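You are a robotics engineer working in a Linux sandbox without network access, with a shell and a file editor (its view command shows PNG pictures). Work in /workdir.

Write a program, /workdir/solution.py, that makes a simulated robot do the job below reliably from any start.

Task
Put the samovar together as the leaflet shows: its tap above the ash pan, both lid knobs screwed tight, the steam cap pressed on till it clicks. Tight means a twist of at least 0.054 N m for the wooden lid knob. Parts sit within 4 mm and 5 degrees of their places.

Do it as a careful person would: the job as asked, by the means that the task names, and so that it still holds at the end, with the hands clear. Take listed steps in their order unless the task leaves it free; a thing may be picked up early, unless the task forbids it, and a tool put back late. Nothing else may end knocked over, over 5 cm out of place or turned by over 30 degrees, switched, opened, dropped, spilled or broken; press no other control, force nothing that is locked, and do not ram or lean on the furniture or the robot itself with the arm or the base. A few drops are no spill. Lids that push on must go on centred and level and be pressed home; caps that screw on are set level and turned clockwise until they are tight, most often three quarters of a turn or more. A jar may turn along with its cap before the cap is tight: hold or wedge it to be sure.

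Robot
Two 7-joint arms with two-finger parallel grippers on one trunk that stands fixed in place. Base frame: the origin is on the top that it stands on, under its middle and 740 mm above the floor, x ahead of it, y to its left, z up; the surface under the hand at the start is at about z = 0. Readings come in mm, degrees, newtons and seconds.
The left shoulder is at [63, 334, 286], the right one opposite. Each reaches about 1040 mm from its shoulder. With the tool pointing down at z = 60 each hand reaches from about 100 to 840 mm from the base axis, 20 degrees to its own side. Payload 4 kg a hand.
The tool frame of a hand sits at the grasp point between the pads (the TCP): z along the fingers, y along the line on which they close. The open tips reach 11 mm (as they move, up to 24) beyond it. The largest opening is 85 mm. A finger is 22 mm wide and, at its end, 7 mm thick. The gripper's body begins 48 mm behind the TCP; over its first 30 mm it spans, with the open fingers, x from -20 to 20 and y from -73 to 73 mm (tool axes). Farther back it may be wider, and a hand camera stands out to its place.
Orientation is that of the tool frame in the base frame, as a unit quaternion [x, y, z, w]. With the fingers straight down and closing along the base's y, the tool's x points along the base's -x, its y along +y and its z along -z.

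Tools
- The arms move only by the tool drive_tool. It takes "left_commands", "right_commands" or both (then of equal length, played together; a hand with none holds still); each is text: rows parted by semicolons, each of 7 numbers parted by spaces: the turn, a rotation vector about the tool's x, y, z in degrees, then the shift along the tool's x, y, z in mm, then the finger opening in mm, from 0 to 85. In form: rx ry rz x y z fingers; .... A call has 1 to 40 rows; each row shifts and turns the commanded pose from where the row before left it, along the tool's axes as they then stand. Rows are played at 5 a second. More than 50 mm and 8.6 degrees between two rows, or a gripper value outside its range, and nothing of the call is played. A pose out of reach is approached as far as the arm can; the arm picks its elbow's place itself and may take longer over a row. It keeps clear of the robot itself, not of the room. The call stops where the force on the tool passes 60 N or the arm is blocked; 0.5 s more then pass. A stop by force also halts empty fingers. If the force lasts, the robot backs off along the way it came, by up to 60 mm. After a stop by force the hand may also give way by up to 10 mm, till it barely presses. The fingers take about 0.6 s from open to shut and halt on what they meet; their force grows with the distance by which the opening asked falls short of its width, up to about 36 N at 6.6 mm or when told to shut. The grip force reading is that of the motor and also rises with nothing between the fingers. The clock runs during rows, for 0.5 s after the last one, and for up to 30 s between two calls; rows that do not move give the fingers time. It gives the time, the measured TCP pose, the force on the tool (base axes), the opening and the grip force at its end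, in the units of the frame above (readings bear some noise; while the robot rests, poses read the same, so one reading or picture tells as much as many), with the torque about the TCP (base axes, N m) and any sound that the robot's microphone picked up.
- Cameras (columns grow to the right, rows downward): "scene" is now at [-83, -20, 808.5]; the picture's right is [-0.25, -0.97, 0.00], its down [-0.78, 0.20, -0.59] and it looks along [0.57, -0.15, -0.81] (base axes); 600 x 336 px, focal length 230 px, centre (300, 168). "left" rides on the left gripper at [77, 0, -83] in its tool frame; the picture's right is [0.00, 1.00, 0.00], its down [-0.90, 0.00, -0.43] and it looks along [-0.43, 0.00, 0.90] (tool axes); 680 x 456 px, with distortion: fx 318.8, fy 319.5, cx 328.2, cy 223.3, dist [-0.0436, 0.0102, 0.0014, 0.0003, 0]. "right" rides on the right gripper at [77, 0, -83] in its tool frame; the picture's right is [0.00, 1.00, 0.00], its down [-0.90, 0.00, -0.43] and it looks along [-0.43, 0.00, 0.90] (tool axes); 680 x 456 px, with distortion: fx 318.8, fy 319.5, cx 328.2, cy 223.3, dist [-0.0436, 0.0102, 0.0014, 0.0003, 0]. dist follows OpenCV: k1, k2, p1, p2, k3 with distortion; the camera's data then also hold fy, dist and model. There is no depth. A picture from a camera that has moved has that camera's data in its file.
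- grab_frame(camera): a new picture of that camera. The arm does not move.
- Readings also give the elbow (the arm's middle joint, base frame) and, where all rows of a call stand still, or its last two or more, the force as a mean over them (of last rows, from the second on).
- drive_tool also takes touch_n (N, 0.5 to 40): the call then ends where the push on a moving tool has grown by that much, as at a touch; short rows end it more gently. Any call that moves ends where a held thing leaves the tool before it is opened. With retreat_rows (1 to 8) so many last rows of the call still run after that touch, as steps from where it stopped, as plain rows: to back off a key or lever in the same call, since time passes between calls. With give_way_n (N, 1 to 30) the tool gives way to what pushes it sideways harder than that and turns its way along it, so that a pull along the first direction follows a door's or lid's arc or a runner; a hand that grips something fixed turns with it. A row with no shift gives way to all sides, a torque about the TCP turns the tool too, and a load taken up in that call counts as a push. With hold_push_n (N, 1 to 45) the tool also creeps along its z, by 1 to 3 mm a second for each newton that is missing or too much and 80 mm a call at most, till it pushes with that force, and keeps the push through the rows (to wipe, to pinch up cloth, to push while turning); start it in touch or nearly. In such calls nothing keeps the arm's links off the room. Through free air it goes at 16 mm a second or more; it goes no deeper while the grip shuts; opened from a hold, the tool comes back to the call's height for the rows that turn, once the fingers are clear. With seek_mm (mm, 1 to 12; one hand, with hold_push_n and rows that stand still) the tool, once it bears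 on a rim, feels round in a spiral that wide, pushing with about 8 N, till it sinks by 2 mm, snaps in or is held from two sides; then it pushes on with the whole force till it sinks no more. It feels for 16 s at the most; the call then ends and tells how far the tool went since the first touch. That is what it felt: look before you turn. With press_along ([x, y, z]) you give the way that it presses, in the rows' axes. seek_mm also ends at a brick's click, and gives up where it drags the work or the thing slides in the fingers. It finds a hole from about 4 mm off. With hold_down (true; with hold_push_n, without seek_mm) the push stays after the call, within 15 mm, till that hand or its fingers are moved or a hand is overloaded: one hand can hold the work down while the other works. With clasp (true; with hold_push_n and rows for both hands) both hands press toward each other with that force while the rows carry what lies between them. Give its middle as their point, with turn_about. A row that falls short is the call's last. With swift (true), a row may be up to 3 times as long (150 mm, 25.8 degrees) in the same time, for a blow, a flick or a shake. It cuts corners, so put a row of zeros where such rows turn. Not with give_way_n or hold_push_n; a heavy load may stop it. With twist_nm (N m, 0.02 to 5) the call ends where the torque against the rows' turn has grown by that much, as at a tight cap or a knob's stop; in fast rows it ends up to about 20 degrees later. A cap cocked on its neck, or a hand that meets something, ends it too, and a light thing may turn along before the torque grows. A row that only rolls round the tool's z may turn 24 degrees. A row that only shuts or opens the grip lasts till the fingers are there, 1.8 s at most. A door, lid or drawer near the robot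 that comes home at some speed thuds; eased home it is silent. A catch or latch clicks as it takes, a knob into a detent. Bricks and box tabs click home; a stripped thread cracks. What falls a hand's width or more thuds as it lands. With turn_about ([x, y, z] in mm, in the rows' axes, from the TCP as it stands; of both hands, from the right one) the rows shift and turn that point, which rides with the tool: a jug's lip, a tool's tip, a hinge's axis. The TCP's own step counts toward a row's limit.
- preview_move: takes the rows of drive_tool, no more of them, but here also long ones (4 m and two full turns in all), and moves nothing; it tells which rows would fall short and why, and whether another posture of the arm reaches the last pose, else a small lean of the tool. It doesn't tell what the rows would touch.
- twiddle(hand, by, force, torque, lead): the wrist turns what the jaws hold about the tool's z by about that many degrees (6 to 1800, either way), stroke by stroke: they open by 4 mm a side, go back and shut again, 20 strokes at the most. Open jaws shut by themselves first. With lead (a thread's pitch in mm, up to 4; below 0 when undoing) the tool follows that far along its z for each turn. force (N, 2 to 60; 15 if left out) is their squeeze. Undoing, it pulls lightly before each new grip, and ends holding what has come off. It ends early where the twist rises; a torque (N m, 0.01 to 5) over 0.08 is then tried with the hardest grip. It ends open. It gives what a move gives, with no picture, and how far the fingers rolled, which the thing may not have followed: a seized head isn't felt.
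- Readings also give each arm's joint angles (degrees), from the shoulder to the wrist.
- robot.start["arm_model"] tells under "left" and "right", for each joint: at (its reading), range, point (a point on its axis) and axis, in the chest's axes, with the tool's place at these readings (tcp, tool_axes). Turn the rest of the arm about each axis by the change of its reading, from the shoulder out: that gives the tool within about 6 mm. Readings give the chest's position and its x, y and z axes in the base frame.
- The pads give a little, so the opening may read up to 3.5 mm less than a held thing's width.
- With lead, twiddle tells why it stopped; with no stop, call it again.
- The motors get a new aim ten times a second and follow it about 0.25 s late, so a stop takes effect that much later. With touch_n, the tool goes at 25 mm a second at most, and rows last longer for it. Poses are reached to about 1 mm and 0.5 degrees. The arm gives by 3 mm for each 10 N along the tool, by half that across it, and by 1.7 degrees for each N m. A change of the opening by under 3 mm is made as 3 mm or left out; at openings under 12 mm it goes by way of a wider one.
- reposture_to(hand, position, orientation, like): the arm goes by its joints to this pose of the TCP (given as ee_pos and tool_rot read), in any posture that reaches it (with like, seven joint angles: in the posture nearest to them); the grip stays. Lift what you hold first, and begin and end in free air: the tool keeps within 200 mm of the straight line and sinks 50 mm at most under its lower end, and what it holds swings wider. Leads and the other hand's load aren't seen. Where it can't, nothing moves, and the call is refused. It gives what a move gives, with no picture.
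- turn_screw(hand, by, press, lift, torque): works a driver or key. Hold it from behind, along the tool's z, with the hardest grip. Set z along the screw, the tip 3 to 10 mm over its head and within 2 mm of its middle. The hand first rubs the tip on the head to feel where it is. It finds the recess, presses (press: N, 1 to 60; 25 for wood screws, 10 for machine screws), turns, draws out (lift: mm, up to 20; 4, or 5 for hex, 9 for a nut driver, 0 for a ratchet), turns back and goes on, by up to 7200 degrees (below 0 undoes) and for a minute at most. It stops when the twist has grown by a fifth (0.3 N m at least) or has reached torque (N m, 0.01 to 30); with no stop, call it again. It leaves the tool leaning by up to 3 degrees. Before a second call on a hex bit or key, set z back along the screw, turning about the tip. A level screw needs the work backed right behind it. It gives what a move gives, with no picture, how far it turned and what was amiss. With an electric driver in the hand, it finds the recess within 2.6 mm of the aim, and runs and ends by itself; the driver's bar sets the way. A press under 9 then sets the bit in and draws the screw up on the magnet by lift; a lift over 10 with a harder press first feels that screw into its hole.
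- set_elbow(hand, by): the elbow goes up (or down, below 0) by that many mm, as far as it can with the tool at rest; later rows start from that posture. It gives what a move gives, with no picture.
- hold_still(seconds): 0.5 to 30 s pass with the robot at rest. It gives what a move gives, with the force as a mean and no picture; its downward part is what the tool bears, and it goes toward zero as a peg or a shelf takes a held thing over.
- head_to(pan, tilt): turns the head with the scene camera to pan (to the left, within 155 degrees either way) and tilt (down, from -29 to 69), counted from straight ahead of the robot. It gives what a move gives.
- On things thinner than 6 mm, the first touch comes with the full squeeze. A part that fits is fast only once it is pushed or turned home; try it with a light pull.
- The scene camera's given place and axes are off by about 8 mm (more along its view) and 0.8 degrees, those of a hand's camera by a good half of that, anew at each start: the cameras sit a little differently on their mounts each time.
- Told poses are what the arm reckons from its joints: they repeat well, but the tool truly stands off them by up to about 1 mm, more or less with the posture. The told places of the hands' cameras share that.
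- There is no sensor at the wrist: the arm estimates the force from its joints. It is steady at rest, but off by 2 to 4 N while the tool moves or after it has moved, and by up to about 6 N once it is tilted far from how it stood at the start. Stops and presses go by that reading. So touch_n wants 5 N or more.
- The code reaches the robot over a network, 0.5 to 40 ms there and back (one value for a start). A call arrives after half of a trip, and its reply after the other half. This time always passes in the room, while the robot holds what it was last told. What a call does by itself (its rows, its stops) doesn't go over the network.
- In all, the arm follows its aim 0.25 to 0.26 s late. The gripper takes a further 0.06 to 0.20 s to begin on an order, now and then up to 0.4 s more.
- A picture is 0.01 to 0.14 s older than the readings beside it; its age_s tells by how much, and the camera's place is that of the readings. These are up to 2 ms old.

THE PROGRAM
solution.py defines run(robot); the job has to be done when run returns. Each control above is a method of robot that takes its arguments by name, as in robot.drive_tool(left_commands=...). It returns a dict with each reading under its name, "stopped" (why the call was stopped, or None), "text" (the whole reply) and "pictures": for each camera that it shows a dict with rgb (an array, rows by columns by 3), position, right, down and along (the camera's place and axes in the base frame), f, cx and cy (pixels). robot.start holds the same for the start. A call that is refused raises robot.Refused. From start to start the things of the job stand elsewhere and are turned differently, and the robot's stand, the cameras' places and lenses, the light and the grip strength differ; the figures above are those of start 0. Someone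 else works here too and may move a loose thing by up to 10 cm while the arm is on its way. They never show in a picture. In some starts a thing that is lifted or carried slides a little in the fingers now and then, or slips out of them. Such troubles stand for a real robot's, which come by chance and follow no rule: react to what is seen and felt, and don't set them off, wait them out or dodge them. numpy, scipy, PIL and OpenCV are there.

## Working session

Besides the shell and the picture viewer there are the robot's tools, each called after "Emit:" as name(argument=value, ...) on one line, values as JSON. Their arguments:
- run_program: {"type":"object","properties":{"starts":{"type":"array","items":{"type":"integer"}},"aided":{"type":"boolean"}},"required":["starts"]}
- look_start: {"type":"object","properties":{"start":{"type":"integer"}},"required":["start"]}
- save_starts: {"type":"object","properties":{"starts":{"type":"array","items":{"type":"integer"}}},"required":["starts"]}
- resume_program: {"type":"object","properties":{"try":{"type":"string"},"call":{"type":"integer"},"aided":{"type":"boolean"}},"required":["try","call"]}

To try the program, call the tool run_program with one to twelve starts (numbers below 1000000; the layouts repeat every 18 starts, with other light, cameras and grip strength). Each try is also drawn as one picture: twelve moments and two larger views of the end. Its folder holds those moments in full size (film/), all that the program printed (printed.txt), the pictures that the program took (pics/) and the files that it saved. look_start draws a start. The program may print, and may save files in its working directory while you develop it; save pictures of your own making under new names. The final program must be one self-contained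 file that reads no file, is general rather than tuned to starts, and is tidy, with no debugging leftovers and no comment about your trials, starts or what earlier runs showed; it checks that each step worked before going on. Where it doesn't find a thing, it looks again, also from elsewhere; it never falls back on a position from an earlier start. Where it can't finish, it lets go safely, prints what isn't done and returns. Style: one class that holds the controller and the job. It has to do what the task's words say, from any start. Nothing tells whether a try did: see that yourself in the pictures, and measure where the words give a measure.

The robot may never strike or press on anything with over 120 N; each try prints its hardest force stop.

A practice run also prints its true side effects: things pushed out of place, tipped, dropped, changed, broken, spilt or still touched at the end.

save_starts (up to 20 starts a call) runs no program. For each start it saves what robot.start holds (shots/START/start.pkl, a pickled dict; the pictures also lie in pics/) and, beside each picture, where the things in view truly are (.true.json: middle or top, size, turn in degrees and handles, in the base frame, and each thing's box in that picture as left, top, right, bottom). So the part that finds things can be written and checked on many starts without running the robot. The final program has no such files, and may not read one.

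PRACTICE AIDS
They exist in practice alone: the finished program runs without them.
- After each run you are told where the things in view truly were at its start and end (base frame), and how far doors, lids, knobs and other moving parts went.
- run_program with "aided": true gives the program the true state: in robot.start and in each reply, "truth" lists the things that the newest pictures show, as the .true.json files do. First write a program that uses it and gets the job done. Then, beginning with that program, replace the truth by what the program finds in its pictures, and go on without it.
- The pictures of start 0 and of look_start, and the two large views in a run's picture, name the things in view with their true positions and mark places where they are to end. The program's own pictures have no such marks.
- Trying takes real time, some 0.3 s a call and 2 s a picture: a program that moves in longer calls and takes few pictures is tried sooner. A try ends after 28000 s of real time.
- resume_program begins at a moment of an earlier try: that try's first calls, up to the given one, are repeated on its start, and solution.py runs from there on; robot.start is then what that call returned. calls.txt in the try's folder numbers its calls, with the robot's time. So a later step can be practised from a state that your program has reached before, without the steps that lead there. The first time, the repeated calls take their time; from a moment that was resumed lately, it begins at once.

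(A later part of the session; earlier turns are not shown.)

```bash
cd /workdir && wc -l src/*.py dev.py build.py fake.py x6.py && cat build.py x6.py && cat src/a_geom.py
```

```text
  214 src/a_geom.py
  119 src/b_models.py
  188 src/c_vision.py
  133 src/c_wsearch.py
   85 src/d_arm.py
   48 src/e_steps.py
  674 src/f_job.py
   97 dev.py
    6 build.py
   32 fake.py
    1 x6.py
 1597 total
"""build.py [experiment.py [state.pkl]] : no arguments makes the final file"""
import sys,glob,base64
s=''.join(open(f).read() for f in sorted(glob.glob('src/*.py')))
if len(sys.argv)>1:
    s+=open('dev.py').read()+'\nSTATE = %r\n'%(base64.b64encode(open(sys.argv[2],'rb').read()).decode() if len(sys.argv)>2 else '')+open(sys.argv[1]).read()
compile(s,'solution.py','exec'); open('solution.py','w').write(s); print(len(s.splitlines()),'lines')
def experiment(d): d.run()
"""Assemble the samovar: find each part by its 3-D edge model, carry it, seat it, check it."""
import re
from functools import lru_cache, partial, reduce
from itertools import combinations, islice, product
from types import SimpleNamespace as Record

import cv2
import numpy as np
from scipy.ndimage import binary_erosion
from scipy.spatial import cKDTree
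from scipy.spatial.transform import Rotation

UP = np.array([0.0, 0.0, 1.0])


# ---------------------------------------------------------------- poses (4 x 4, mm and degrees)

def unit(v):
    return v / np.maximum(np.linalg.norm(v, axis=-1, keepdims=True), 1e-9)


def wrap(angle, period=360):
    return (angle + period / 2) % period - period / 2


def frame(at=(0, 0, 0), turn=(0, 0, 0)):
    """The pose at a point, turned by a rotation vector."""
    pose = np.eye(4)
    pose[:3, :3] = Rotation.from_rotvec(np.radians(turn)).as_matrix()
    pose[:3, 3] = at
    return pose


def upright(at, yaw):
    return frame(at, (0, 0, yaw))


def inverse(pose):
    return np.linalg.inv(pose)


def carry(pose, points):
    return np.asarray(points, float) @ pose[:3, :3].T + pose[:3, 3]


def turn_of(pose):
    return Rotation.from_matrix(pose[:3, :3]).as_rotvec(degrees=True)


def yaw_of(pose):
    return np.degrees(np.arctan2(pose[1, 0] - pose[0, 1], pose[0, 0] + pose[1, 1]))


def tilt_of(pose):
    return np.degrees(np.arccos(np.clip(pose[2, 2], -1, 1)))


def moved(pose, shift=(0, 0, 0), turn=(0, 0, 0)):
    """The pose shifted along, and turned in place about, the axes of the outer frame."""
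    out = frame(turn=turn) @ pose
    out[:3, 3] = pose[:3, 3] + shift
    return out


def raised(pose, height):
    return moved(pose, UP * height)


def turned_by(pose, yaw):
    """The pose turned about its own z."""
    return pose @ upright((0, 0, 0), yaw)


def distance(a, b):
    return np.linalg.norm((a - b)[:3, 3])


def aimed(at, axis):
    """A pose at a point whose z runs along the axis."""
    axis = unit(np.asarray(axis, float))
    hinge = np.cross(UP, axis)
    angle = np.degrees(np.arctan2(np.linalg.norm(hinge), axis[2]))
    return frame(at, unit(hinge + [1e-7, 0, 0]) * angle)


# ---------------------------------------------------------------- shapes
# A shape lists samples of its edges (point, tangent, the normals of the two faces that meet there,
# and how plainly the edge shows when it is no outline) and can tell which points lie inside it.

def spaced(a, b, step=2.0):
    count = max(1, int(round(np.linalg.norm(b - a) / step)))
    return a + (b - a) * ((np.arange(count) + 0.5) / count)[:, None]


def edge_rows(points, tangent, first, second, crease):
    rows = np.empty((len(points), 13))
    rows[:, 0:3], rows[:, 3:6], rows[:, 6:9], rows[:, 9:12], rows[:, 12] = points, tangent, first, second, crease
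    return rows


def area_test(outline):
    """A test for points lying within a plane outline."""
    low = outline.min(0) - 1
    size = ((outline.max(0) + 1 - low) * 4).astype(int)
    mask = np.zeros(size[::-1] + 1, np.uint8)
    cv2.fillPoly(mask, [np.round((outline - low) * 4).astype(np.int32)], 1)
    return lambda u, v: mask[np.clip(np.round((v - low[1]) * 4), 0, size[1]).astype(int),
                             np.clip(np.round((u - low[0]) * 4), 0, size[0]).astype(int)] > 0


def placed(rows, inside, pose):
    rows = rows.copy()
    rows[:, :12] = (rows[:, :12].reshape(-1, 3) @ pose[:3, :3].T).reshape(-1, 12)
    rows[:, :3] += pose[:3, 3]
    back = inverse(pose)
    return Record(rows=rows, inside=lambda points: inside(carry(back, points)))


def lathe(profile, at=(0, 0, 0), axis=UP, crease=0.3):
    """A turned shape; the profile is a closed line of (radius, height), up the outside and down the inside."""
    profile = np.array(profile, float)
    following = np.roll(profile, -1, axis=0)
    ways = unit(following - profile)
    count = 8 * int(np.clip(profile[:, 0].max() / 3, 3, 16))
    angles = np.arange(count) * 2 * np.pi / count

    def around(radial, height, offset=0.0):
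        return np.c_[radial * np.cos(angles + offset), radial * np.sin(angles + offset), np.full(count, height)]

    rows, half = [], np.pi / count
    for start, end, way, before in zip(profile, following, ways, np.roll(ways, 1, axis=0)):
        normal, earlier = (way[1], -way[0]), (before[1], -before[0])
        if start[0] > 0:
            rows.append(edge_rows(around(*start), around(1, 0, np.pi / 2), around(*earlier), around(*normal),
                                  crease * (way @ before < 0.8)))
        if abs(way[1]) > 0.2 and start[0] + end[0] > 0:
            rows += [edge_rows(around(*point), around(*way), around(*normal, -half), around(*normal, half), 0)
                     for point in spaced(start, end)]
    within = area_test(profile)
    return placed(np.vstack(rows), lambda p: within(np.hypot(p[:, 0], p[:, 1]), p[:, 2]), aimed(at, axis))


def prism(outline, low, high, pose=np.eye(4), crease=0.3):
    """An anticlockwise outline in x and y, drawn out from one height to another."""
    outline = np.array(outline, float)
    corners = np.c_[outline, np.zeros(len(outline))]
    following = np.roll(corners, -1, axis=0)
    normals = np.cross(unit(following - corners), UP)
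    rows = []
    for start, end, normal, earlier in zip(corners, following, normals, np.roll(normals, 1, axis=0)):
        rows.append(edge_rows(spaced(start + UP * low, start + UP * high), UP, earlier, normal, crease))
        for height, face in ((low, -UP), (high, UP)):
            rows.append(edge_rows(spaced(start, end) + UP * height, unit(end - start), normal, face, crease))
    within = area_test(outline)
    return placed(np.vstack(rows), lambda p: within(p[:, 0], p[:, 1]) & (p[:, 2] >= low) & (p[:, 2] <= high), pose)


def block(xs, ys, zs, crease=0.3):
    (left, right), (front, back) = sorted(xs), sorted(ys)
    return prism([(left, front), (right, front), (right, back), (left, back)], *zs, crease=crease)


def rod(*knots):
    """A bent round bar through knots of (x, y, z, radius)."""
    knots, pieces = np.array(knots, float), []
    for a, b in zip(knots, knots[1:]):
        length = np.linalg.norm(b[:3] - a[:3])
        piece = lathe([(0, 0), (a[3], 0), (b[3], length), (0, length)], a[:3], b[:3] - a[:3], crease=0)
        piece.rows = piece.rows[np.abs(piece.rows[:, 3:6] @ unit(b[:3] - a[:3])) > 0.5]
        pieces.append(piece)
    return pieces


def thinned(points, spacing):
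    cells = (points // spacing).astype(int) @ [1, 1000, 1000000]
    return points[np.unique(cells, return_index=True)[1]]


def solid(shapes):
    """Shapes joined into one body, with a grid of the millimetre cubes that it fills and points on its skin."""
    rows = np.vstack([shape.rows for shape in shapes])
    owner = np.repeat(np.arange(len(shapes)), [len(shape.rows) for shape in shapes])
    beside = 0.7 * (rows[:, 6:9] - rows[:, 9:12])
    seam = np.any([(owner != number) & (shape.inside(rows[:, :3] + beside) | shape.inside(rows[:, :3] - beside))
                   for number, shape in enumerate(shapes)], axis=0)
    low = np.floor(rows[:, :3].min(0)) - 2
    filled = np.zeros((rows[:, :3].max(0) - low + 4).astype(int), bool)
    for shape in shapes:
        a = np.maximum((shape.rows[:, :3].min(0) - low - 1).astype(int), 1)
        b = np.minimum((shape.rows[:, :3].max(0) - low + 2).astype(int), np.array(filled.shape) - 1)
        for level in range(a[2], b[2]):
            cells = np.mgrid[a[0]:b[0], a[1]:b[1], level:level + 1].reshape(3, -1).T
            filled[a[0]:b[0], a[1]:b[1], level] |= shape.inside(cells + low + 0.5).reshape((b - a)[:2])
    skin = np.argwhere(filled & ~binary_erosion(filled)) + low + 0.5
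    return Record(rows=rows, seam=seam, low=low, filled=filled, skin=thinned(skin, 3), rough=thinned(skin, 12))


def blocked(body, pose, points, eye):
    """Which of the points the body hides from the eye."""
    back = inverse(pose)
    start = carry(back, points) - body.low
    way = unit(carry(back, eye) - body.low - start) + 1e-9
    size = np.array(body.filled.shape)
    a, b = -start / way, (size - start) / way
    enter = np.maximum(np.minimum(a, b).max(1), 0)
    leave = np.minimum(np.maximum(a, b).min(1), np.linalg.norm(points - eye, axis=1) - 25)
    hidden = leave > enter
    if hidden.any():
        steps = np.arange(0, (leave - enter)[hidden].max(), 1.0)
        along = np.minimum(enter[hidden, None] + steps, leave[hidden, None]).astype(np.float32)
        cells = [np.clip(start[hidden, i, None] + along * way[hidden, i, None], 0, size[i] - 1).astype(np.int16)
                 for i in range(3)]
        hidden[hidden] = body.filled[tuple(cells)].any(1)
    return hidden
```

```bash
cd /workdir && cat src/b_models.py src/c_vision.py
```

```text
# ---------------------------------------------------------------- the kit
# Each part stands on z = 0 of its own frame; in the finished samovar all frames are turned alike,
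# with the tap and the ash pan's front towards -y and the teapot's spout towards -x.

def foot_shapes():
    ball = [(0, 0), (5, 0), (9, 5), (9, 10), (6, 14), (0, 14)]
    return [block((-61, 61), (-61, 61), (14, 20)), block((-42, 42), (-42, 42), (44, 48)),
            block((-30.5, 30.5), (30, 42), (20, 44), crease=0),
            lathe([(30, 48), (41.5, 48), (41.5, 83.6), (38.2, 83.6), (38.2, 62), (30, 62)]),
            *[block((side * 30.5, side * 42), (-42, 42), (20, 44)) for side in (-1, 1)],
            *[lathe(ball, (x, y, 0), crease=0) for x in (-51, 51) for y in (-51, 51)]]


def pan_shapes():
    handle = [(0, 0), (4, 0), (4, 6.5), (7.9, 10.4), (7.9, 18.3), (4, 21.4), (0, 21.4)]
    return [block((-29.2, 29.2), (-22.7, 46), (0, 22), crease=0.1), block((-34.6, 34.6), (-25.4, -22.7), (0, 25.4)),
            lathe(handle, (0, -25.4, 13), (0, -1, 0), crease=0)]


def boiler_shapes():
    shapes = [lathe([(43, 0), (46, 0), (46, 16), (54, 25), (61.5, 40), (64.4, 60), (65, 80), (64, 100), (60.5, 125),
                     (57.5, 125), (61, 100), (62, 70), (58, 42), (46.5, 17), (24.5, 17), (24.5, 29.5), (22, 29.5),
                     (22, 12), (43, 12)]),
              lathe([(0, 24.5), (9.8, 24.5), (9.8, 50), (6.8, 50), (6.8, 28), (0, 28)], (0, -95, 0)),
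              *rod((0, -57, 38.4, 4.9), (0, -86, 38.4, 4.9)),
              *rod((0, -104, 36.7, 4), (0, -113.5, 34.8, 4), (0, -116.5, 29.5, 4), (0, -116.5, 12, 3.1))]
    for side in (-1, 1):
        grip = [(0, -15), (5, -15), (6, -9), (6, 9), (5, 15), (0, 15)]
        shapes.append(lathe(grip, (side * 88.7, 0, 105.3), (0, 1, 0), crease=0))
        for y in (-20.4, 20.4):
            shapes += rod((side * 60, y, 99, 2.1), (side * 84, y, 105.3, 2.1), (side * 88.7, 0.8 * y, 105.3, 2.1))
    return shapes


def plug_shapes():
    key = [(4.8, 28), (13.9, 38), (10, 47.7), (0, 54), (-10, 47.7), (-13.9, 38), (-4.8, 28)]
    return [lathe([(0, 0), (5.9, 0), (5.9, 21.3), (8.4, 21.3), (8.4, 24), (4.1, 24), (4.1, 28), (0, 28)]),
            prism(key, -2.6, 2.6, frame(turn=(90, 0, 0)))]


def lid_shapes():
    return [lathe([(54, 0), (56.5, 0), (56.5, 6), (61.3, 6), (61.3, 9.1), (57, 12.5), (24.8, 12.5), (24.8, 18.6),
                   (21.7, 18.6), (21.7, 9), (54, 9)]),
            lathe([(0, 12), (4.7, 12), (4.7, 19), (0, 19)], (0, 44, 0)),
            *[lathe([(0, 12), (2.6, 12), (2.6, 21), (0, 21)], (x, 0, 0)) for x in (-47, 47)]]


def teapot_shapes():
    return [lathe([(0, 0), (32, 0), (32, 7), (38, 15), (42.5, 25), (44.3, 35), (43.5, 45), (38, 55), (28, 62.5),
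                   (26.5, 65.6), (24.3, 65.6), (24.3, 61), (39, 45), (39, 22), (27, 5), (0, 5)], crease=0.15),
            *rod((36, 0, 52, 4), (61, 0, 54.4, 4), (69, 0, 47.2, 4), (68.7, 0, 32.5, 4), (62.8, 0, 25.3, 4),
                 (40, 0, 21.2, 4)),
            *rod((-41, 0, 26, 7.5), (-56.5, 0, 29.9, 6), (-60.4, 0, 40, 5.2), (-63.5, 0, 51.2, 4.4),
                 (-72.8, 0, 60.2, 3.8))]


def turned(*profile, crease=0.3):
    return lambda: [lathe(profile, crease=crease)]


SHAPES = {
    'foot': foot_shapes, 'ash pan': pan_shapes, 'boiler': boiler_shapes, 'tap plug': plug_shapes, 'lid': lid_shapes,
    'teapot': teapot_shapes, 'lid marks': lambda: lid_shapes()[1:],
    'grate': turned((0, 0), (36.3, 0), (36.3, 5), (3.8, 5), (3.8, 11.2), (7, 14.4), (7, 26), (6, 27), (0, 27)),
    'flue pipe': turned((18.4, 0), (20.9, 0), (20.9, 13), (26, 13), (26, 17), (20.9, 17), (20.9, 149.8),
                        (18.4, 149.8)),
    'steam cap': turned((0, 0), (7.9, 0), (7.9, 13.2), (3.3, 17.3), (0, 17.3), crease=0),
    'knob': turned((0, 0), (7.2, 0), (10.4, 10), (10.4, 21.5), (6.8, 25.6), (0, 25.6), crease=0),
    'crown': turned((22, 0), (24.6, 0), (24.6, 14.4), (38.3, 31), (38.3, 40.7), (35.7, 40.7), (35.7, 33.7),
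                    (27, 33.7), (18.5, 14), (22, 14)),
    'strainer': turned((0, 0), (18.5, 0), (21, 3.7), (22.8, 31.7), (26.9, 31.7), (26.9, 40.6), (20.8, 40.6),
                       (18, 3), (0, 3)),
    'teapot lid': turned((0, 0), (18.5, 0), (18.5, 6.3), (26, 6.3), (26, 7.6), (18.8, 12.4), (4.5, 16.5), (4.5, 18.5),
                         (6.7, 21), (6.7, 26.8), (3.8, 29.5), (0, 29.5), crease=0),
}


def finger_reach(opening):
    """How far the finger tips stand beyond the TCP."""
    return 24 - 57.2 + np.sqrt(57.2 ** 2 - (opening / 2 - 6) ** 2)


def hand_shapes(opening):
    """The gripper with its camera, in the tool frame."""
    side_on = frame(turn=np.ones(3) * 120 / np.sqrt(3))
    tip, pad = finger_reach(opening), opening / 2
    knuckle = (62 + 0.07 * opening, -68 - 0.28 * opening)

    def link(a, b, half_width):
        a, b = np.array(a), np.array(b)
        along = 7 * unit(b - a)
        across = along[::-1] * [-1, 1]
        corners = [a - along - across, b + along - across, b + along + across, a - along + across]
        return prism(corners, -half_width, half_width, side_on)

    shapes = [prism([(-43, -80), (43, -80), (22, -48), (-22, -48)], -20, 20, side_on),
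              lathe([(0, -160), (43, -160), (43, -90), (25, -80), (0, -80)]),
              block((-56, -35), (-22, 22), (-128, -80)), block((40, 84), (-15, 15), (-128, -104)),
              prism([(-45, -30), (45, -30), (45, -3), (-45, -3)], -18, 18,
                    frame((77, 0, -83), (0, -25.5, 0)) @ side_on)]
    for side in (-1, 1):
        shapes += [block((-11, 11), (side * pad, side * (pad + 7)), (tip - 38, tip)),
                   block((-8.5, 8.5), (side * (pad + 7), side * (pad + 13.5)), (tip - 45, tip - 6)),
                   link((side * (pad + 9), tip - 46), (side * (pad + 26), tip - 52), 13.5),
                   link((side * 13, -84), (side * (pad + 9), tip - 47), 19),
                   link((side * (pad + 26), tip - 52), (side * knuckle[0], knuckle[1]), 13.5)]
    return shapes


@lru_cache(maxsize=None)
def body_of(kind):
    return solid(SHAPES[kind]())


@lru_cache(maxsize=None)
def hand_body(opening):
    return solid(hand_shapes(opening))


# ---------------------------------------------------------------- pictures

MOUNT_LEEWAY = np.array([4, 4, 5, 0.6, 0.6, 0.6])


def make_view(picture, mount=np.eye(4)):
    """A picture with its lens, its camera's pose and its colour gradients."""
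    told = np.eye(4)
    u, _, vt = np.linalg.svd(np.array([picture['right'], picture['down'], picture['along']]).T)
    told[:3, :3], told[:3, 3] = u @ vt, picture['position']
    rgb = np.ascontiguousarray(picture['rgb'])
    lab = cv2.cvtColor(cv2.GaussianBlur(rgb.astype(np.float32) / 255, (0, 0), 0.8), cv2.COLOR_RGB2Lab)
    lab *= np.float32([1.0, 1.5, 1.5])
    return Record(rgb=rgb, lab=lab, told=told, pose=told @ mount, dist=np.array(picture.get('dist', np.zeros(5)), float),
                  focal=np.array([picture['f'], picture.get('fy', picture['f'])]),
                  centre=np.array([picture['cx'], picture['cy']]), size=np.array(rgb.shape[1::-1]),
                  du=cv2.Sobel(lab, -1, 1, 0, scale=1 / 8), dv=cv2.Sobel(lab, -1, 0, 1, scale=1 / 8), screens=[], free=None)


def project(view, points):
    local = (points - view.pose[:3, 3]) @ view.pose[:3, :3]
    depth = np.maximum(local[..., 2], 1e-3)
    x, y = np.clip(local[..., 0] / depth, -2, 2), np.clip(local[..., 1] / depth, -2, 2)
    k1, k2, p1, p2, _ = view.dist
    r2 = x * x + y * y
    grow = 1 + r2 * (k1 + k2 * r2)
    bent = [x * grow + 2 * p1 * x * y + p2 * (r2 + 2 * x * x), y * grow + 2 * p2 * x * y + p1 * (r2 + 2 * y * y)]
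    return np.stack(bent, -1) * view.focal + view.centre


def in_picture(view, pixels, margin=4):
    return ((pixels > margin) & (pixels < view.size - 1 - margin)).all(-1)


def sample(image, pixels):
    grid = pixels.astype(np.float32).reshape(len(pixels), -1, 2)
    values = cv2.remap(image, grid, None, cv2.INTER_LINEAR, borderMode=cv2.BORDER_REPLICATE)
    return values.reshape(pixels.shape[:-1] + image.shape[2:])


def shown_edges(view, body, pose, others=()):
    """Indices and weights of the body's edge samples that the view shows, about 3 pixels apart."""
    rows, eye = body.rows, view.pose[:3, 3]
    sight = carry(inverse(pose), eye) - rows[:, :3]
    first, second = (sight * rows[:, 6:9]).sum(1) > 0, (sight * rows[:, 9:12]).sum(1) > 0
    weight = np.where(first != second, 1.0, rows[:, 12] * first) * ~body.seam
    index = np.flatnonzero(weight)
    pixels = project(view, carry(pose, rows[index, :3]))
    index = index[in_picture(view, pixels)]
    clear = carry(pose, rows[index, :3] + 1.3 * unit(rows[index, 6:9] + rows[index, 9:12]))
    for other, place in [*view.screens, (body, pose), *others]:
        if len(index):
            keep = ~blocked(other, place, clear, eye)
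            index, clear = index[keep], clear[keep]
    index = index[np.argsort(-weight[index], kind='stable')]
    cells = (project(view, carry(pose, rows[index, :3])) // 2.5).astype(int) @ [1, 1000]
    index = index[np.unique(cells, return_index=True)[1]]
    return index, weight[index]


def edge_pixels(view, rows, pose):
    """Edge samples as points in the room, as pixels, and as normals in the picture."""
    turn = np.swapaxes(pose[..., :3, :3], -1, -2)
    points = rows[:, :3] @ turn + pose[..., None, :3, 3]
    pixels = project(view, points)
    tangent = unit(project(view, points + 0.1 * rows[:, 3:6] @ turn) - pixels)
    return points, pixels, tangent[..., ::-1] * [1, -1]


def edge_strength(view, pixels, normals):
    """How strongly the picture changes across, rather than along, the given edges."""
    du, dv = sample(view.du, pixels), sample(view.dv, pixels)
    nu, nv = normals[..., :1], normals[..., 1:]
    across, along = np.linalg.norm(du * nu + dv * nv, axis=-1), np.linalg.norm(du * nv - dv * nu, axis=-1)
    return np.maximum(across - along, 0)


def match_edges(view, pixels, normals, scale):
    """For each edge sample, the offset along its normal to the likeliest edge in the picture, and its worth."""
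    offsets = np.arange(-np.ceil(2.5 * scale + 1), np.ceil(2.5 * scale + 1) + 0.1, 0.5)
    strength = edge_strength(view, pixels[:, None] + offsets[:, None] * normals[:, None], normals[:, None])
    left, middle, right = strength[:, :-2], strength[:, 1:-1], strength[:, 2:]
    worth = middle ** 2 / (middle ** 2 + 9) * ((middle >= left) & (middle > right))
    best = (worth * middle ** 0.3 * np.exp(-0.5 * (offsets[1:-1] / (1.3 * scale)) ** 2)).argmax(1)
    at = np.arange(len(best)), best
    fine = 0.25 * (left[at] - right[at]) / np.minimum(left[at] - 2 * middle[at] + right[at], -1e-6)
    return offsets[1:-1][best] + np.clip(fine, -0.25, 0.25), worth[at]


def sweep_edges(view, pixels, normals, weight, reach):
    """Like match_edges, but for the one shift of all samples together that puts most of them on edges."""
    line = np.linspace(-reach, reach, 25)
    shifts, stride = np.stack(np.meshgrid(line, line), -1).reshape(-1, 2), len(pixels) // 120 + 1
    strength = edge_strength(view, pixels[::stride] + shifts[:, None], normals[::stride])
    scores = strength / (strength + 5) @ weight[::stride] / weight[::stride].sum()
    return normals @ shifts[scores.argmax()], np.full(len(pixels), scores.max() - np.median(scores))


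def pixel_slopes(view, points, normals):
    """How far each point's pixel moves along its normal for a millimetre along each base axis."""
    pixels = project(view, points)
    return np.stack([((project(view, points + step) - pixels) * normals).sum(1) for step in np.eye(3) * 0.1], 1) * 10


def track(body, pose, leeway, pivot=None):
    """A body whose pose may be fitted; the leeway is in mm and degrees along and about the pivot's axes."""
    return Record(body=body, first=pose, pose=pose, leeway=np.maximum(leeway, 1e-3), change=np.zeros(6),
                  pivot=frame(pose[:3, 3]) if pivot is None else pivot, score=0.0, seen=0.0)


def fit(tracks, views, others=(), scales=(4, 3, 2, 1.5, 1, 1, 0.8), mount=None):
    """Move the tracks, and the camera's mount if one is given, until their edges lie on those in the views."""
    count = 6 * len(tracks) + 6
    stiffness = np.concatenate([t.leeway for t in tracks] + [MOUNT_LEEWAY if mount else np.full(6, 1e-3)]) ** -2.0
    shown = {}
    for turn, scale in enumerate(scales):
        change = np.concatenate([t.change for t in tracks] + [mount.change if mount else np.zeros(6)])
        normal, pull = np.diag(stiffness), -stiffness * change
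        for number, thing in enumerate(tracks):
            slots = np.r_[6 * number:6 * number + 6, count - 6:count]
            around = [*others, *[(t.body, t.pose) for t in tracks if t is not thing]]
            found = thing.seen = 0.0
            for place, view in enumerate(views):
                if turn % 3 == 0:
                    shown[number, place] = shown_edges(view, thing.body, thing.pose, around)
                index, weight = shown[number, place]
                if len(index) < 8:
                    continue
                points, pixels, normals = edge_pixels(view, thing.body.rows[index], thing.pose)
                if scale > 3:
                    offsets, worth = sweep_edges(view, pixels, normals, weight, scale)
                else:
                    offsets, worth = match_edges(view, pixels, normals, scale)
                slopes = pixel_slopes(view, points, normals)
                rates = np.c_[rates_about(thing.pivot, points, slopes), -rates_about(view.pose, points, slopes)]
                found += (weight * worth * np.exp(-0.5 * (offsets / 1.2) ** 2)).sum()
                thing.seen += weight.sum()
                doubt = 1 + (offsets / scale) ** 2 if scale <= 3 else 1 + 4 * np.mean(offsets ** 2) / scale ** 2
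                weight = weight * worth / (doubt ** 2 * min(scale, 1.5) ** 2 * (2 + weight.sum() / 100))
                normal[np.ix_(slots, slots)] += rates.T @ (rates * weight[:, None])
                pull[slots] += rates.T @ (weight * offsets)
            thing.score = found / max(thing.seen, 8)
        change = (change + np.linalg.solve(normal, pull)).reshape(-1, 6)
        for thing, own in zip(tracks, change):
            thing.change = own
            thing.pose = thing.pivot @ frame(own[:3], own[3:]) @ inverse(thing.pivot) @ thing.first
        if mount:
            mount.change = change[-1]
            for view in views:
                view.pose = view.told @ frame(mount.change[:3], mount.change[3:])
    return tracks[0]


def rates_about(pivot, points, slopes):
    """How far the pixels move for a shift along, and a turn about, each of the pivot's axes."""
    turning = np.radians(np.cross(points - pivot[:3, 3], slopes))
    return np.c_[slopes @ pivot[:3, :3], turning @ pivot[:3, :3]]


def likeliest(views, body, pose, spans, others=(), pivot=None):
    """The pose that puts most of the body's edges on edges in the views; spans give (reach, step) for each freedom."""
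    lines = [step * np.arange(-(reach // step), reach // step + 1) for reach, step in
             (spans.get(freedom, (0, 1)) for freedom in ('x', 'y', 'z', 'roll', 'pitch', 'yaw'))]
    changes = np.stack(np.meshgrid(*lines), -1).reshape(-1, 6)
    moves, pivot = np.tile(np.eye(4), (len(changes), 1, 1)), frame(pose[:3, 3]) if pivot is None else pivot
    moves[:, :3, 3], moves[:, :3, :3] = changes[:, :3], Rotation.from_rotvec(changes[:, 3:], degrees=True).as_matrix()
    poses, total = pivot @ moves @ inverse(pivot) @ pose, -1e-6 * np.abs(changes).sum(1)
    for view in views:
        index, weight = shown_edges(view, body, pose, others)
        if len(index) >= 8:
            stride = len(index) // 150 + 1
            strength = edge_strength(view, *edge_pixels(view, body.rows[index[::stride]], poses)[1:])
            total += strength ** 2 / (strength ** 2 + 9) @ weight[::stride] * stride
    return poses[total.argmax()]


def recess_contrast(view, foot):
    """How much darker the middle of the foot's front wall looks than its ends; None if the view does not show it."""
    patches = carry(foot, np.stack(np.meshgrid([-1.5, 0, 1.5], [-42], [35, 37.5, 40]), -1).reshape(-1, 3)
                    + np.array([-36, -20, 0, 20, 36])[:, None, None] * [1, 0, 0])
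    eye, pixels = view.pose[:3, 3], project(view, patches)
    if (unit(patches[2, 4] - eye) @ foot[:3, 1] < 0.35 or not in_picture(view, pixels).all()
            or any(blocked(*screen, patches[:, 4], eye).any() for screen in view.screens)):
        return None
    light = np.log(sample(view.lab, pixels)[..., 0].mean(1) + 5)
    return min(light[0] - light[1:3].mean(), light[4] - light[2:4].mean())
```

```bash
cd /workdir && cat src/c_wsearch.py src/d_arm.py src/e_steps.py
```

```text
# ---------------------------------------------------------------- searching the table

TABLE = np.array([[-250.0, -890.0], [1010.0, 850.0]])
BOARD = 8.0
LEAFLET_HEIGHT = 280
YAWS = {'foot': range(0, 90, 5), 'ash pan': range(0, 360, 10), 'boiler': range(0, 360, 8), 'teapot': range(0, 360, 8),
        'tap plug': range(0, 180, 20)}


@lru_cache(maxsize=None)
def outline_of(kind):
    """Samples of the level edges that a part shows from above, as rows of point and tangent."""
    body = body_of(kind)
    above = make_view(dict(rgb=np.zeros((400, 400, 3), np.uint8), right=(1, 0, 0), down=(0, -1, 0), along=(0, 0, -1),
                           position=(0, 0, 900), f=900, cx=200, cy=200))
    index, weight = shown_edges(above, body, np.eye(4))
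    rows = body.rows[np.sort(index[weight == 1])]
    rows = rows[np.abs(rows[:, 5]) < 0.5, :6]
    return rows[np.unique(np.linspace(0, len(rows) - 1, 70).astype(int))]


def free_pixels(view):
    """A mask of the pixels that the robot's hand leaves free."""
    mask = np.ones(view.size[::-1], np.float32)
    for body, pose in view.screens:
        points = carry(pose, body.skin[::3])
        for pixel in project(view, points[carry(inverse(view.pose), points)[:, 2] > 25]):
            cv2.circle(mask, (int(pixel[0]), int(pixel[1])), 13, 0, -1)
    return mask


def level_edges(views, area, height):
    """A level plane in 2 mm cells: how well the views show an edge there in each of 8 directions."""
    count = ((area[1] - area[0]) // 2).astype(int)
    sums = np.zeros((3, *count[::-1]), np.float32)
    for view in views:
        below = view.pose[:2, 3] - area[0]
        low, high = (np.clip((below + side * 330) // 2, 0, count).astype(int) for side in (-1, 1))
        if (high - low).min() < 3:
            continue
        lines = [area[0, i] + 2.0 * np.arange(low[i], high[i]) for i in (0, 1)]
        grid = np.stack(np.meshgrid(*lines, [height]), -1)[:, :, 0].astype(np.float32)
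        pixels = project(view, grid)
        nearness = np.maximum(1 - ((grid[..., :2] - area[0] - below) ** 2).sum(-1) / 330 ** 2, 0)
        weight = sample(view.free, pixels) * in_picture(view, pixels) * nearness
        lab = sample(view.lab, pixels)
        dx, dy = cv2.Sobel(lab, -1, 1, 0, scale=1 / 8), cv2.Sobel(lab, -1, 0, 1, scale=1 / 8)
        xx, xy, yy = (np.einsum('ijk,ijk->ij', a, b) for a, b in ((dx, dx), (dx, dy), (dy, dy)))
        sums[:, low[1]:high[1], low[0]:high[0]] += [(yy - xx) * weight / (xx + yy + 30),
                                                    -2 * xy * weight / (xx + yy + 30), weight]
    even, odd = sums[:2] / (sums[2] + 0.6)
    return [np.maximum(np.cos(a, dtype='f') * even + np.sin(a, dtype='f') * odd, -0.3) for a in np.arange(8) * np.pi / 4]


def outline_map(level, kind, floor):
    """For each cell, how well the kind's outline matches the levels when it stands there, and at which yaw."""
    heights = np.round((outline_of(kind)[:, 2] + floor) / 4) * 4
    depth, width = level(heights[0])[0].shape
    best, best_yaw = np.zeros((2, depth, width), np.float32)
    rim = 64
    for yaw in YAWS.get(kind, [0]):
        rows = carry(upright((0, 0, 0), yaw), outline_of(kind).reshape(-1, 2, 3))
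        places = np.round(rows[:, 0, :2] / 2).astype(int) + rim
        ways = np.round(np.arctan2(rows[:, 1, 1], rows[:, 1, 0]) * 8 / np.pi).astype(int) % 8
        match = np.zeros((depth, width), np.float32)
        for (x, y), way, height in zip(places, ways, heights):
            match[rim:-rim, rim:-rim] += level(height)[way][y:y + depth - 2 * rim, x:x + width - 2 * rim]
        best_yaw[match > best] = yaw
        best = np.maximum(best, match)
    return best / len(heights), best_yaw


def peaks(score, yaw, area, floor, count):
    """Upright poses at the highest peaks of a map."""
    score = score.copy()
    for _ in range(count):
        row, column = np.unravel_index(score.argmax(), score.shape)
        yield upright((*(area[0] + 2 * np.array([column, row])), floor), yaw[row, column]), score[row, column]
        cv2.circle(score, (int(column), int(row)), 9, -1, -1)


def rough_place(views, kind):
    """Where a large round part stands, from views whose camera may be off by a centimetre."""
    total, slack = 0, cv2.getStructuringElement(cv2.MORPH_ELLIPSE, (11, 11))
    for view in views:
        score, yaw = outline_map(lru_cache(maxsize=None)(partial(level_edges, [view], TABLE)), kind, BOARD)
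        total = total + cv2.GaussianBlur(cv2.dilate(score, slack), (0, 0), 2) ** 3
    return next(peaks(total, yaw, TABLE, BOARD, 1))[0]


def feature_points(views):
    """Points in the room at which printed or patterned marks show in two views."""
    finder, found = cv2.SIFT_create(1200), []
    for view in views:
        marks, looks = finder.detectAndCompute(view.rgb, view.free.astype(np.uint8))
        if len(marks) > 1:
            lens = np.array([[view.focal[0], 0, view.centre[0]], [0, view.focal[1], view.centre[1]], [0, 0, 1]])
            flat = cv2.undistortPoints(cv2.KeyPoint_convert(marks)[:, None], lens, view.dist)[:, 0]
            found.append((view.pose[:3, 3], unit(np.c_[flat, np.ones(len(flat))] @ view.pose[:3, :3].T), looks))
    points = [np.zeros((0, 3))]
    for (eye, rays, looks), (other_eye, other_rays, other_looks) in combinations(found, 2):
        pairs = np.array([(a.queryIdx, a.trainIdx) for a, b in cv2.BFMatcher().knnMatch(looks, other_looks, 2)
                          if a.distance < 0.75 * b.distance], int).reshape(-1, 2)
        first, second = rays[pairs[:, 0]], other_rays[pairs[:, 1]]
        normal = np.cross(first, second)
        reach = (np.cross(other_eye - eye, second) * normal).sum(1) / np.maximum((normal ** 2).sum(1), 1e-9)
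        sound = (np.abs(unit(normal) @ (other_eye - eye)) < 1.5) & (np.linalg.norm(normal, axis=1) > 0.08)
        points.append((eye + reach[:, None] * first)[sound & (reach > 120)])
    return np.vstack(points)


def leaflet_face(views):
    """Points all over the standing leaflet's face: the steep plane that bears the most marks."""
    points = feature_points(views)
    points = thinned(points[(points[:, 2] > 25) & (points[:, 2] < LEAFLET_HEIGHT)], 6)
    if len(points) < 30:
        return np.zeros((0, 3))
    a, b, c = points[np.random.default_rng(0).integers(len(points), size=(3, 400))]
    normals = unit(np.cross(b - a, c - a))
    near = np.abs(((points - a[:, None]) * normals[:, None]).sum(2)) < 4
    steep = np.linalg.norm(normals[:, :2], axis=1) > 0.6
    points = points[near[(near.sum(1) * steep).argmax()]]
    middle = points.mean(0)
    normal = np.linalg.svd(points - middle, full_matrices=False)[2][2]
    across = unit(np.cross(UP, normal))
    slope = np.cross(normal, across)
    if len(points) < 30 or slope[2] < 0.6:
        return np.zeros((0, 3))
    left, right = np.percentile((points - middle) @ across, [2, 98])
    return np.array([middle + across * side + slope * (height - middle[2]) / slope[2]
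                     for side in np.arange(left - 50, right + 60, 10) for height in range(0, LEAFLET_HEIGHT, 10)])


# ---------------------------------------------------------------- the arms

HANDS = ('right', 'left')
SHOULDER = {'left': np.array([60, 330, 285.8]), 'right': np.array([60, -330, 285.8])}
SENSE = {'left': np.array([-1, 1, 1, 1, 1, 1, 1]), 'right': np.array([1, 1, -1, 1, -1, 1, -1])}
LOWEST = np.array([-175, -126, -175, 2, -175, -117, -175])
HIGHEST = np.array([175, 126, 175, 145, 175, 117, 175])
UPPER_ARM, FOREARM, WRIST_TO_TCP = 420.8, 314.4, 309.5
CAMERA = np.array([77.0, 0.0, -83.0])


def pointing_down(at, yaw, lean=0.0, roll=0.0):
    """A tool pose with the fingers down, leant about their closing line and rolled across it."""
    return upright(at, yaw) @ frame(turn=(roll, 0, 0)) @ frame(turn=(0, 180 + lean, 0))


def heading_of(pose):
    """The yaw of a tool that points down."""
    return np.degrees(np.arctan2(-pose[0, 1], pose[1, 1]))


def joint_angles(hand, pose):
    """The angles that reach the pose with the elbow high, and their least distance from a limit."""
    shoulder, wrist = SHOULDER[hand], carry(pose, -WRIST_TO_TCP * UP)
    span = np.linalg.norm(wrist - shoulder)
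    if not 200 < span < UPPER_ARM + FOREARM - 4:
        return None, -1.0
    line = (wrist - shoulder) / span
    along = (UPPER_ARM ** 2 - FOREARM ** 2 + span ** 2) / (2 * span)
    upward, swing = unit(UP - line * line[2]), np.radians(np.arange(-40, 41, 5))[:, None]
    outward = np.cos(swing) * upward + np.sin(swing) * np.cross(line, upward)
    upper = unit(along * line + np.sqrt(UPPER_ARM ** 2 - along ** 2) * outward)
    back = upper[:, :2] @ line[:2] < 0
    first = np.c_[np.arctan2(upper[:, 1], upper[:, 0]) + np.pi * back, np.arccos(upper[:, 2]) * (1 - 2 * back)]
    turn = Rotation.from_euler('ZY', first)
    lower = turn.inv().apply(unit(wrist - shoulder - UPPER_ARM * upper))
    second = np.c_[np.arctan2(lower[:, 1], lower[:, 0]), np.arccos(lower[:, 2])]
    rest = (turn * Rotation.from_euler('ZY', second)).inv().as_matrix() @ (pose[:3, :3] * [-1, -1, 1])
    third = np.c_[np.arctan2(rest[:, 1, 2], rest[:, 0, 2]), np.arccos(np.clip(rest[:, 2, 2], -1, 1)),
                  np.arctan2(rest[:, 2, 1], -rest[:, 2, 0])]
    angles = wrap(np.degrees(np.c_[first, second, third]) * SENSE[hand])
    margins = np.minimum(angles - LOWEST, HIGHEST - angles).min(1)
    best = np.argmax(np.minimum(margins, 15) - np.degrees(np.abs(swing[:, 0])) / 10)
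    return angles[best], margins[best]


def arm_at(hand, angles):
    """The tool's pose at these angles, and points along the middle of the arm's links."""
    angles = np.asarray(angles, float) * SENSE[hand]
    pose, joints = frame(SHOULDER[hand]), [SHOULDER[hand]]
    for turns, length in zip(np.split(angles, [2, 4]), (UPPER_ARM, FOREARM, WRIST_TO_TCP)):
        pose[:3, :3] = pose[:3, :3] @ Rotation.from_euler('ZYZ'[:len(turns)], turns, degrees=True).as_matrix()
        pose[:3, 3] += pose[:3, 2] * length
        joints.append(pose[:3, 3].copy())
    joints[-1] = carry(pose, -170 * UP)
    return pose @ upright((0, 0, 0), 180), np.vstack([spaced(a, b, 40) for a, b in zip(joints, joints[1:])])


def looking_at(point, distance, yaw, lean):
    """The tool pose that shows the point in the open part of the hand camera's picture."""
    pose = pointing_down((0, 0, 0), yaw, lean)
    sight = np.array([-np.sin(np.radians(17.5)), 0, np.cos(np.radians(17.5))])
    return moved(pose, point - carry(pose, CAMERA + distance * sight))


def higher_postures(hand, angles):
    """The posture and ever higher ones: straight up while that is in reach, then drawn back at the shoulder."""
    postures = [np.array(angles)]
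    for _ in range(6):
        higher, margin = joint_angles(hand, raised(arm_at(hand, postures[-1])[0], 60))
        if margin < 3 or np.abs(higher - postures[-1]).max() > 45:
            higher = np.clip(postures[-1] + [0, -7, 0, 0, 0, 7, 0], LOWEST + 2, HIGHEST - 2)
        postures.append(higher)
    return [tuple(posture.tolist()) for posture in postures]


def wrist_first_or_last(start, end):
    """Stops between two postures that leave a long turn of the last joint to a quicker move of its own."""
    change = np.subtract(end, start)
    spare = np.sign(change[6]) * (abs(change[6]) - np.abs(change[:6]).max())
    if spare * np.sign(change[6]) < 30:
        return [[]]
    return [[(*start[:6], start[6] + spare)], [(*end[:6], end[6] - spare)], []]


# ---------------------------------------------------------------- the leaflet's steps

ALL_ROUND = tuple(range(0, 360, 30))
HALVES = (0, 180)


def step(name, base, seat, depth, grips, alike=(0,), **more):
    """A part's seat on its base, how deep it goes in, its grips, and the turns that leave it looking alike.

    It may also have a way in other than downward, a height at which it rests proud until it is fastened,
    and a choice of spins at its seat.
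    """
    usual = dict(kind=name, way=-UP, proud=0.0, spins=alike)
    return Record(name=name, base=base, seat=np.array(seat), depth=depth, grips=grips, alike=alike, **{**usual, **more})


def pinches(at, width, bite, yaws=(0,), leans=(0, -10, 10, -20, 20), roll=0, spare=14, about=(0,)):
    """Grips as tool poses in the part's frame, with the finger tips a bite beyond the point that they pinch."""
    return [Record(pose=upright((0, 0, 0), turn) @ pointing_down(at, yaw, lean, roll if yaw < 180 else -roll)
                   @ frame(UP * (bite - finger_reach(width))), width=width, lean=lean,
                   opening=min(width + spare, 85), release=min(width + spare - 6, 85))
            for turn in about for yaw in yaws for lean in leans]


STEPS = [
    step('ash pan', 'foot', (0, -19.3, 20), 69, way=np.array([0.0, 1.0, 0.0]),
         grips=pinches((0, -41, 13), 15.8, 5, [90], (-20, -30)) + pinches((0, -41, 13), 15.8, 5, [270], (20, 30))),
    step('grate', 'foot', (0, 0, 62.5), 21.5, pinches((0, 0, 20), 14, 9), ALL_ROUND),
    step('boiler', 'foot', (0, 0, 72.3), 12, pinches((0, 60.6, 115), 3, 20, HALVES, (0, -10, 10), roll=8, spare=28,
                                                     about=(0, 45, 135, 180, 225, 315))),
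    step('tap plug', 'boiler', (0, -95, 28.7), 21.3, pinches((0, 0, 38), 27.8, 7, [90]), HALVES),
    step('flue pipe', 'boiler', (0, 0, 19.7), 13, pinches((0, 0, 138), 41.8, 13), ALL_ROUND),
    step('lid', 'boiler', (0, 0, 118), 43, pinches((0, 0, 16), 49.6, 2.5, range(45, 360, 90), [0])),
    step('steam cap', 'lid', (0, 44, 12.5), 7, pinches((0, 0, 9), 15.8, 5), ALL_ROUND, proud=2.2, spins=(90, 270)),
    *[step(side + ' knob', 'lid', (x, 0, 12.5), 9, pinches((0, 0, 16), 20.8, 8, leans=[0]), ALL_ROUND,
           kind='knob', proud=4.2, spins=HALVES) for side, x in (('left', -47), ('right', 47))],
    step('crown', 'flue pipe', (0, 0, 135.8), 14, pinches((0, 0, 36), 76.6, 9), ALL_ROUND),
    step('teapot', 'crown', (0, 0, 33.7), 7, pinches((55.5, 0, 35), 8, 14, HALVES, (0, -10, 10))),
    step('strainer', 'teapot', (0, 0, 34.3), 31.7, pinches((0, 0, 37), 53.8, 4), ALL_ROUND),
    step('teapot lid', 'strainer', (0, 0, 34.3), 6.3, pinches((0, 0, 24), 13.4, 5.5), ALL_ROUND),
]


def hover_height(step, grip):
    """How far above its grip the hand stands well clear of the part."""
    return body_of(step.kind).rows[:, 2].max() + 45 - grip.pose[2, 3]
```

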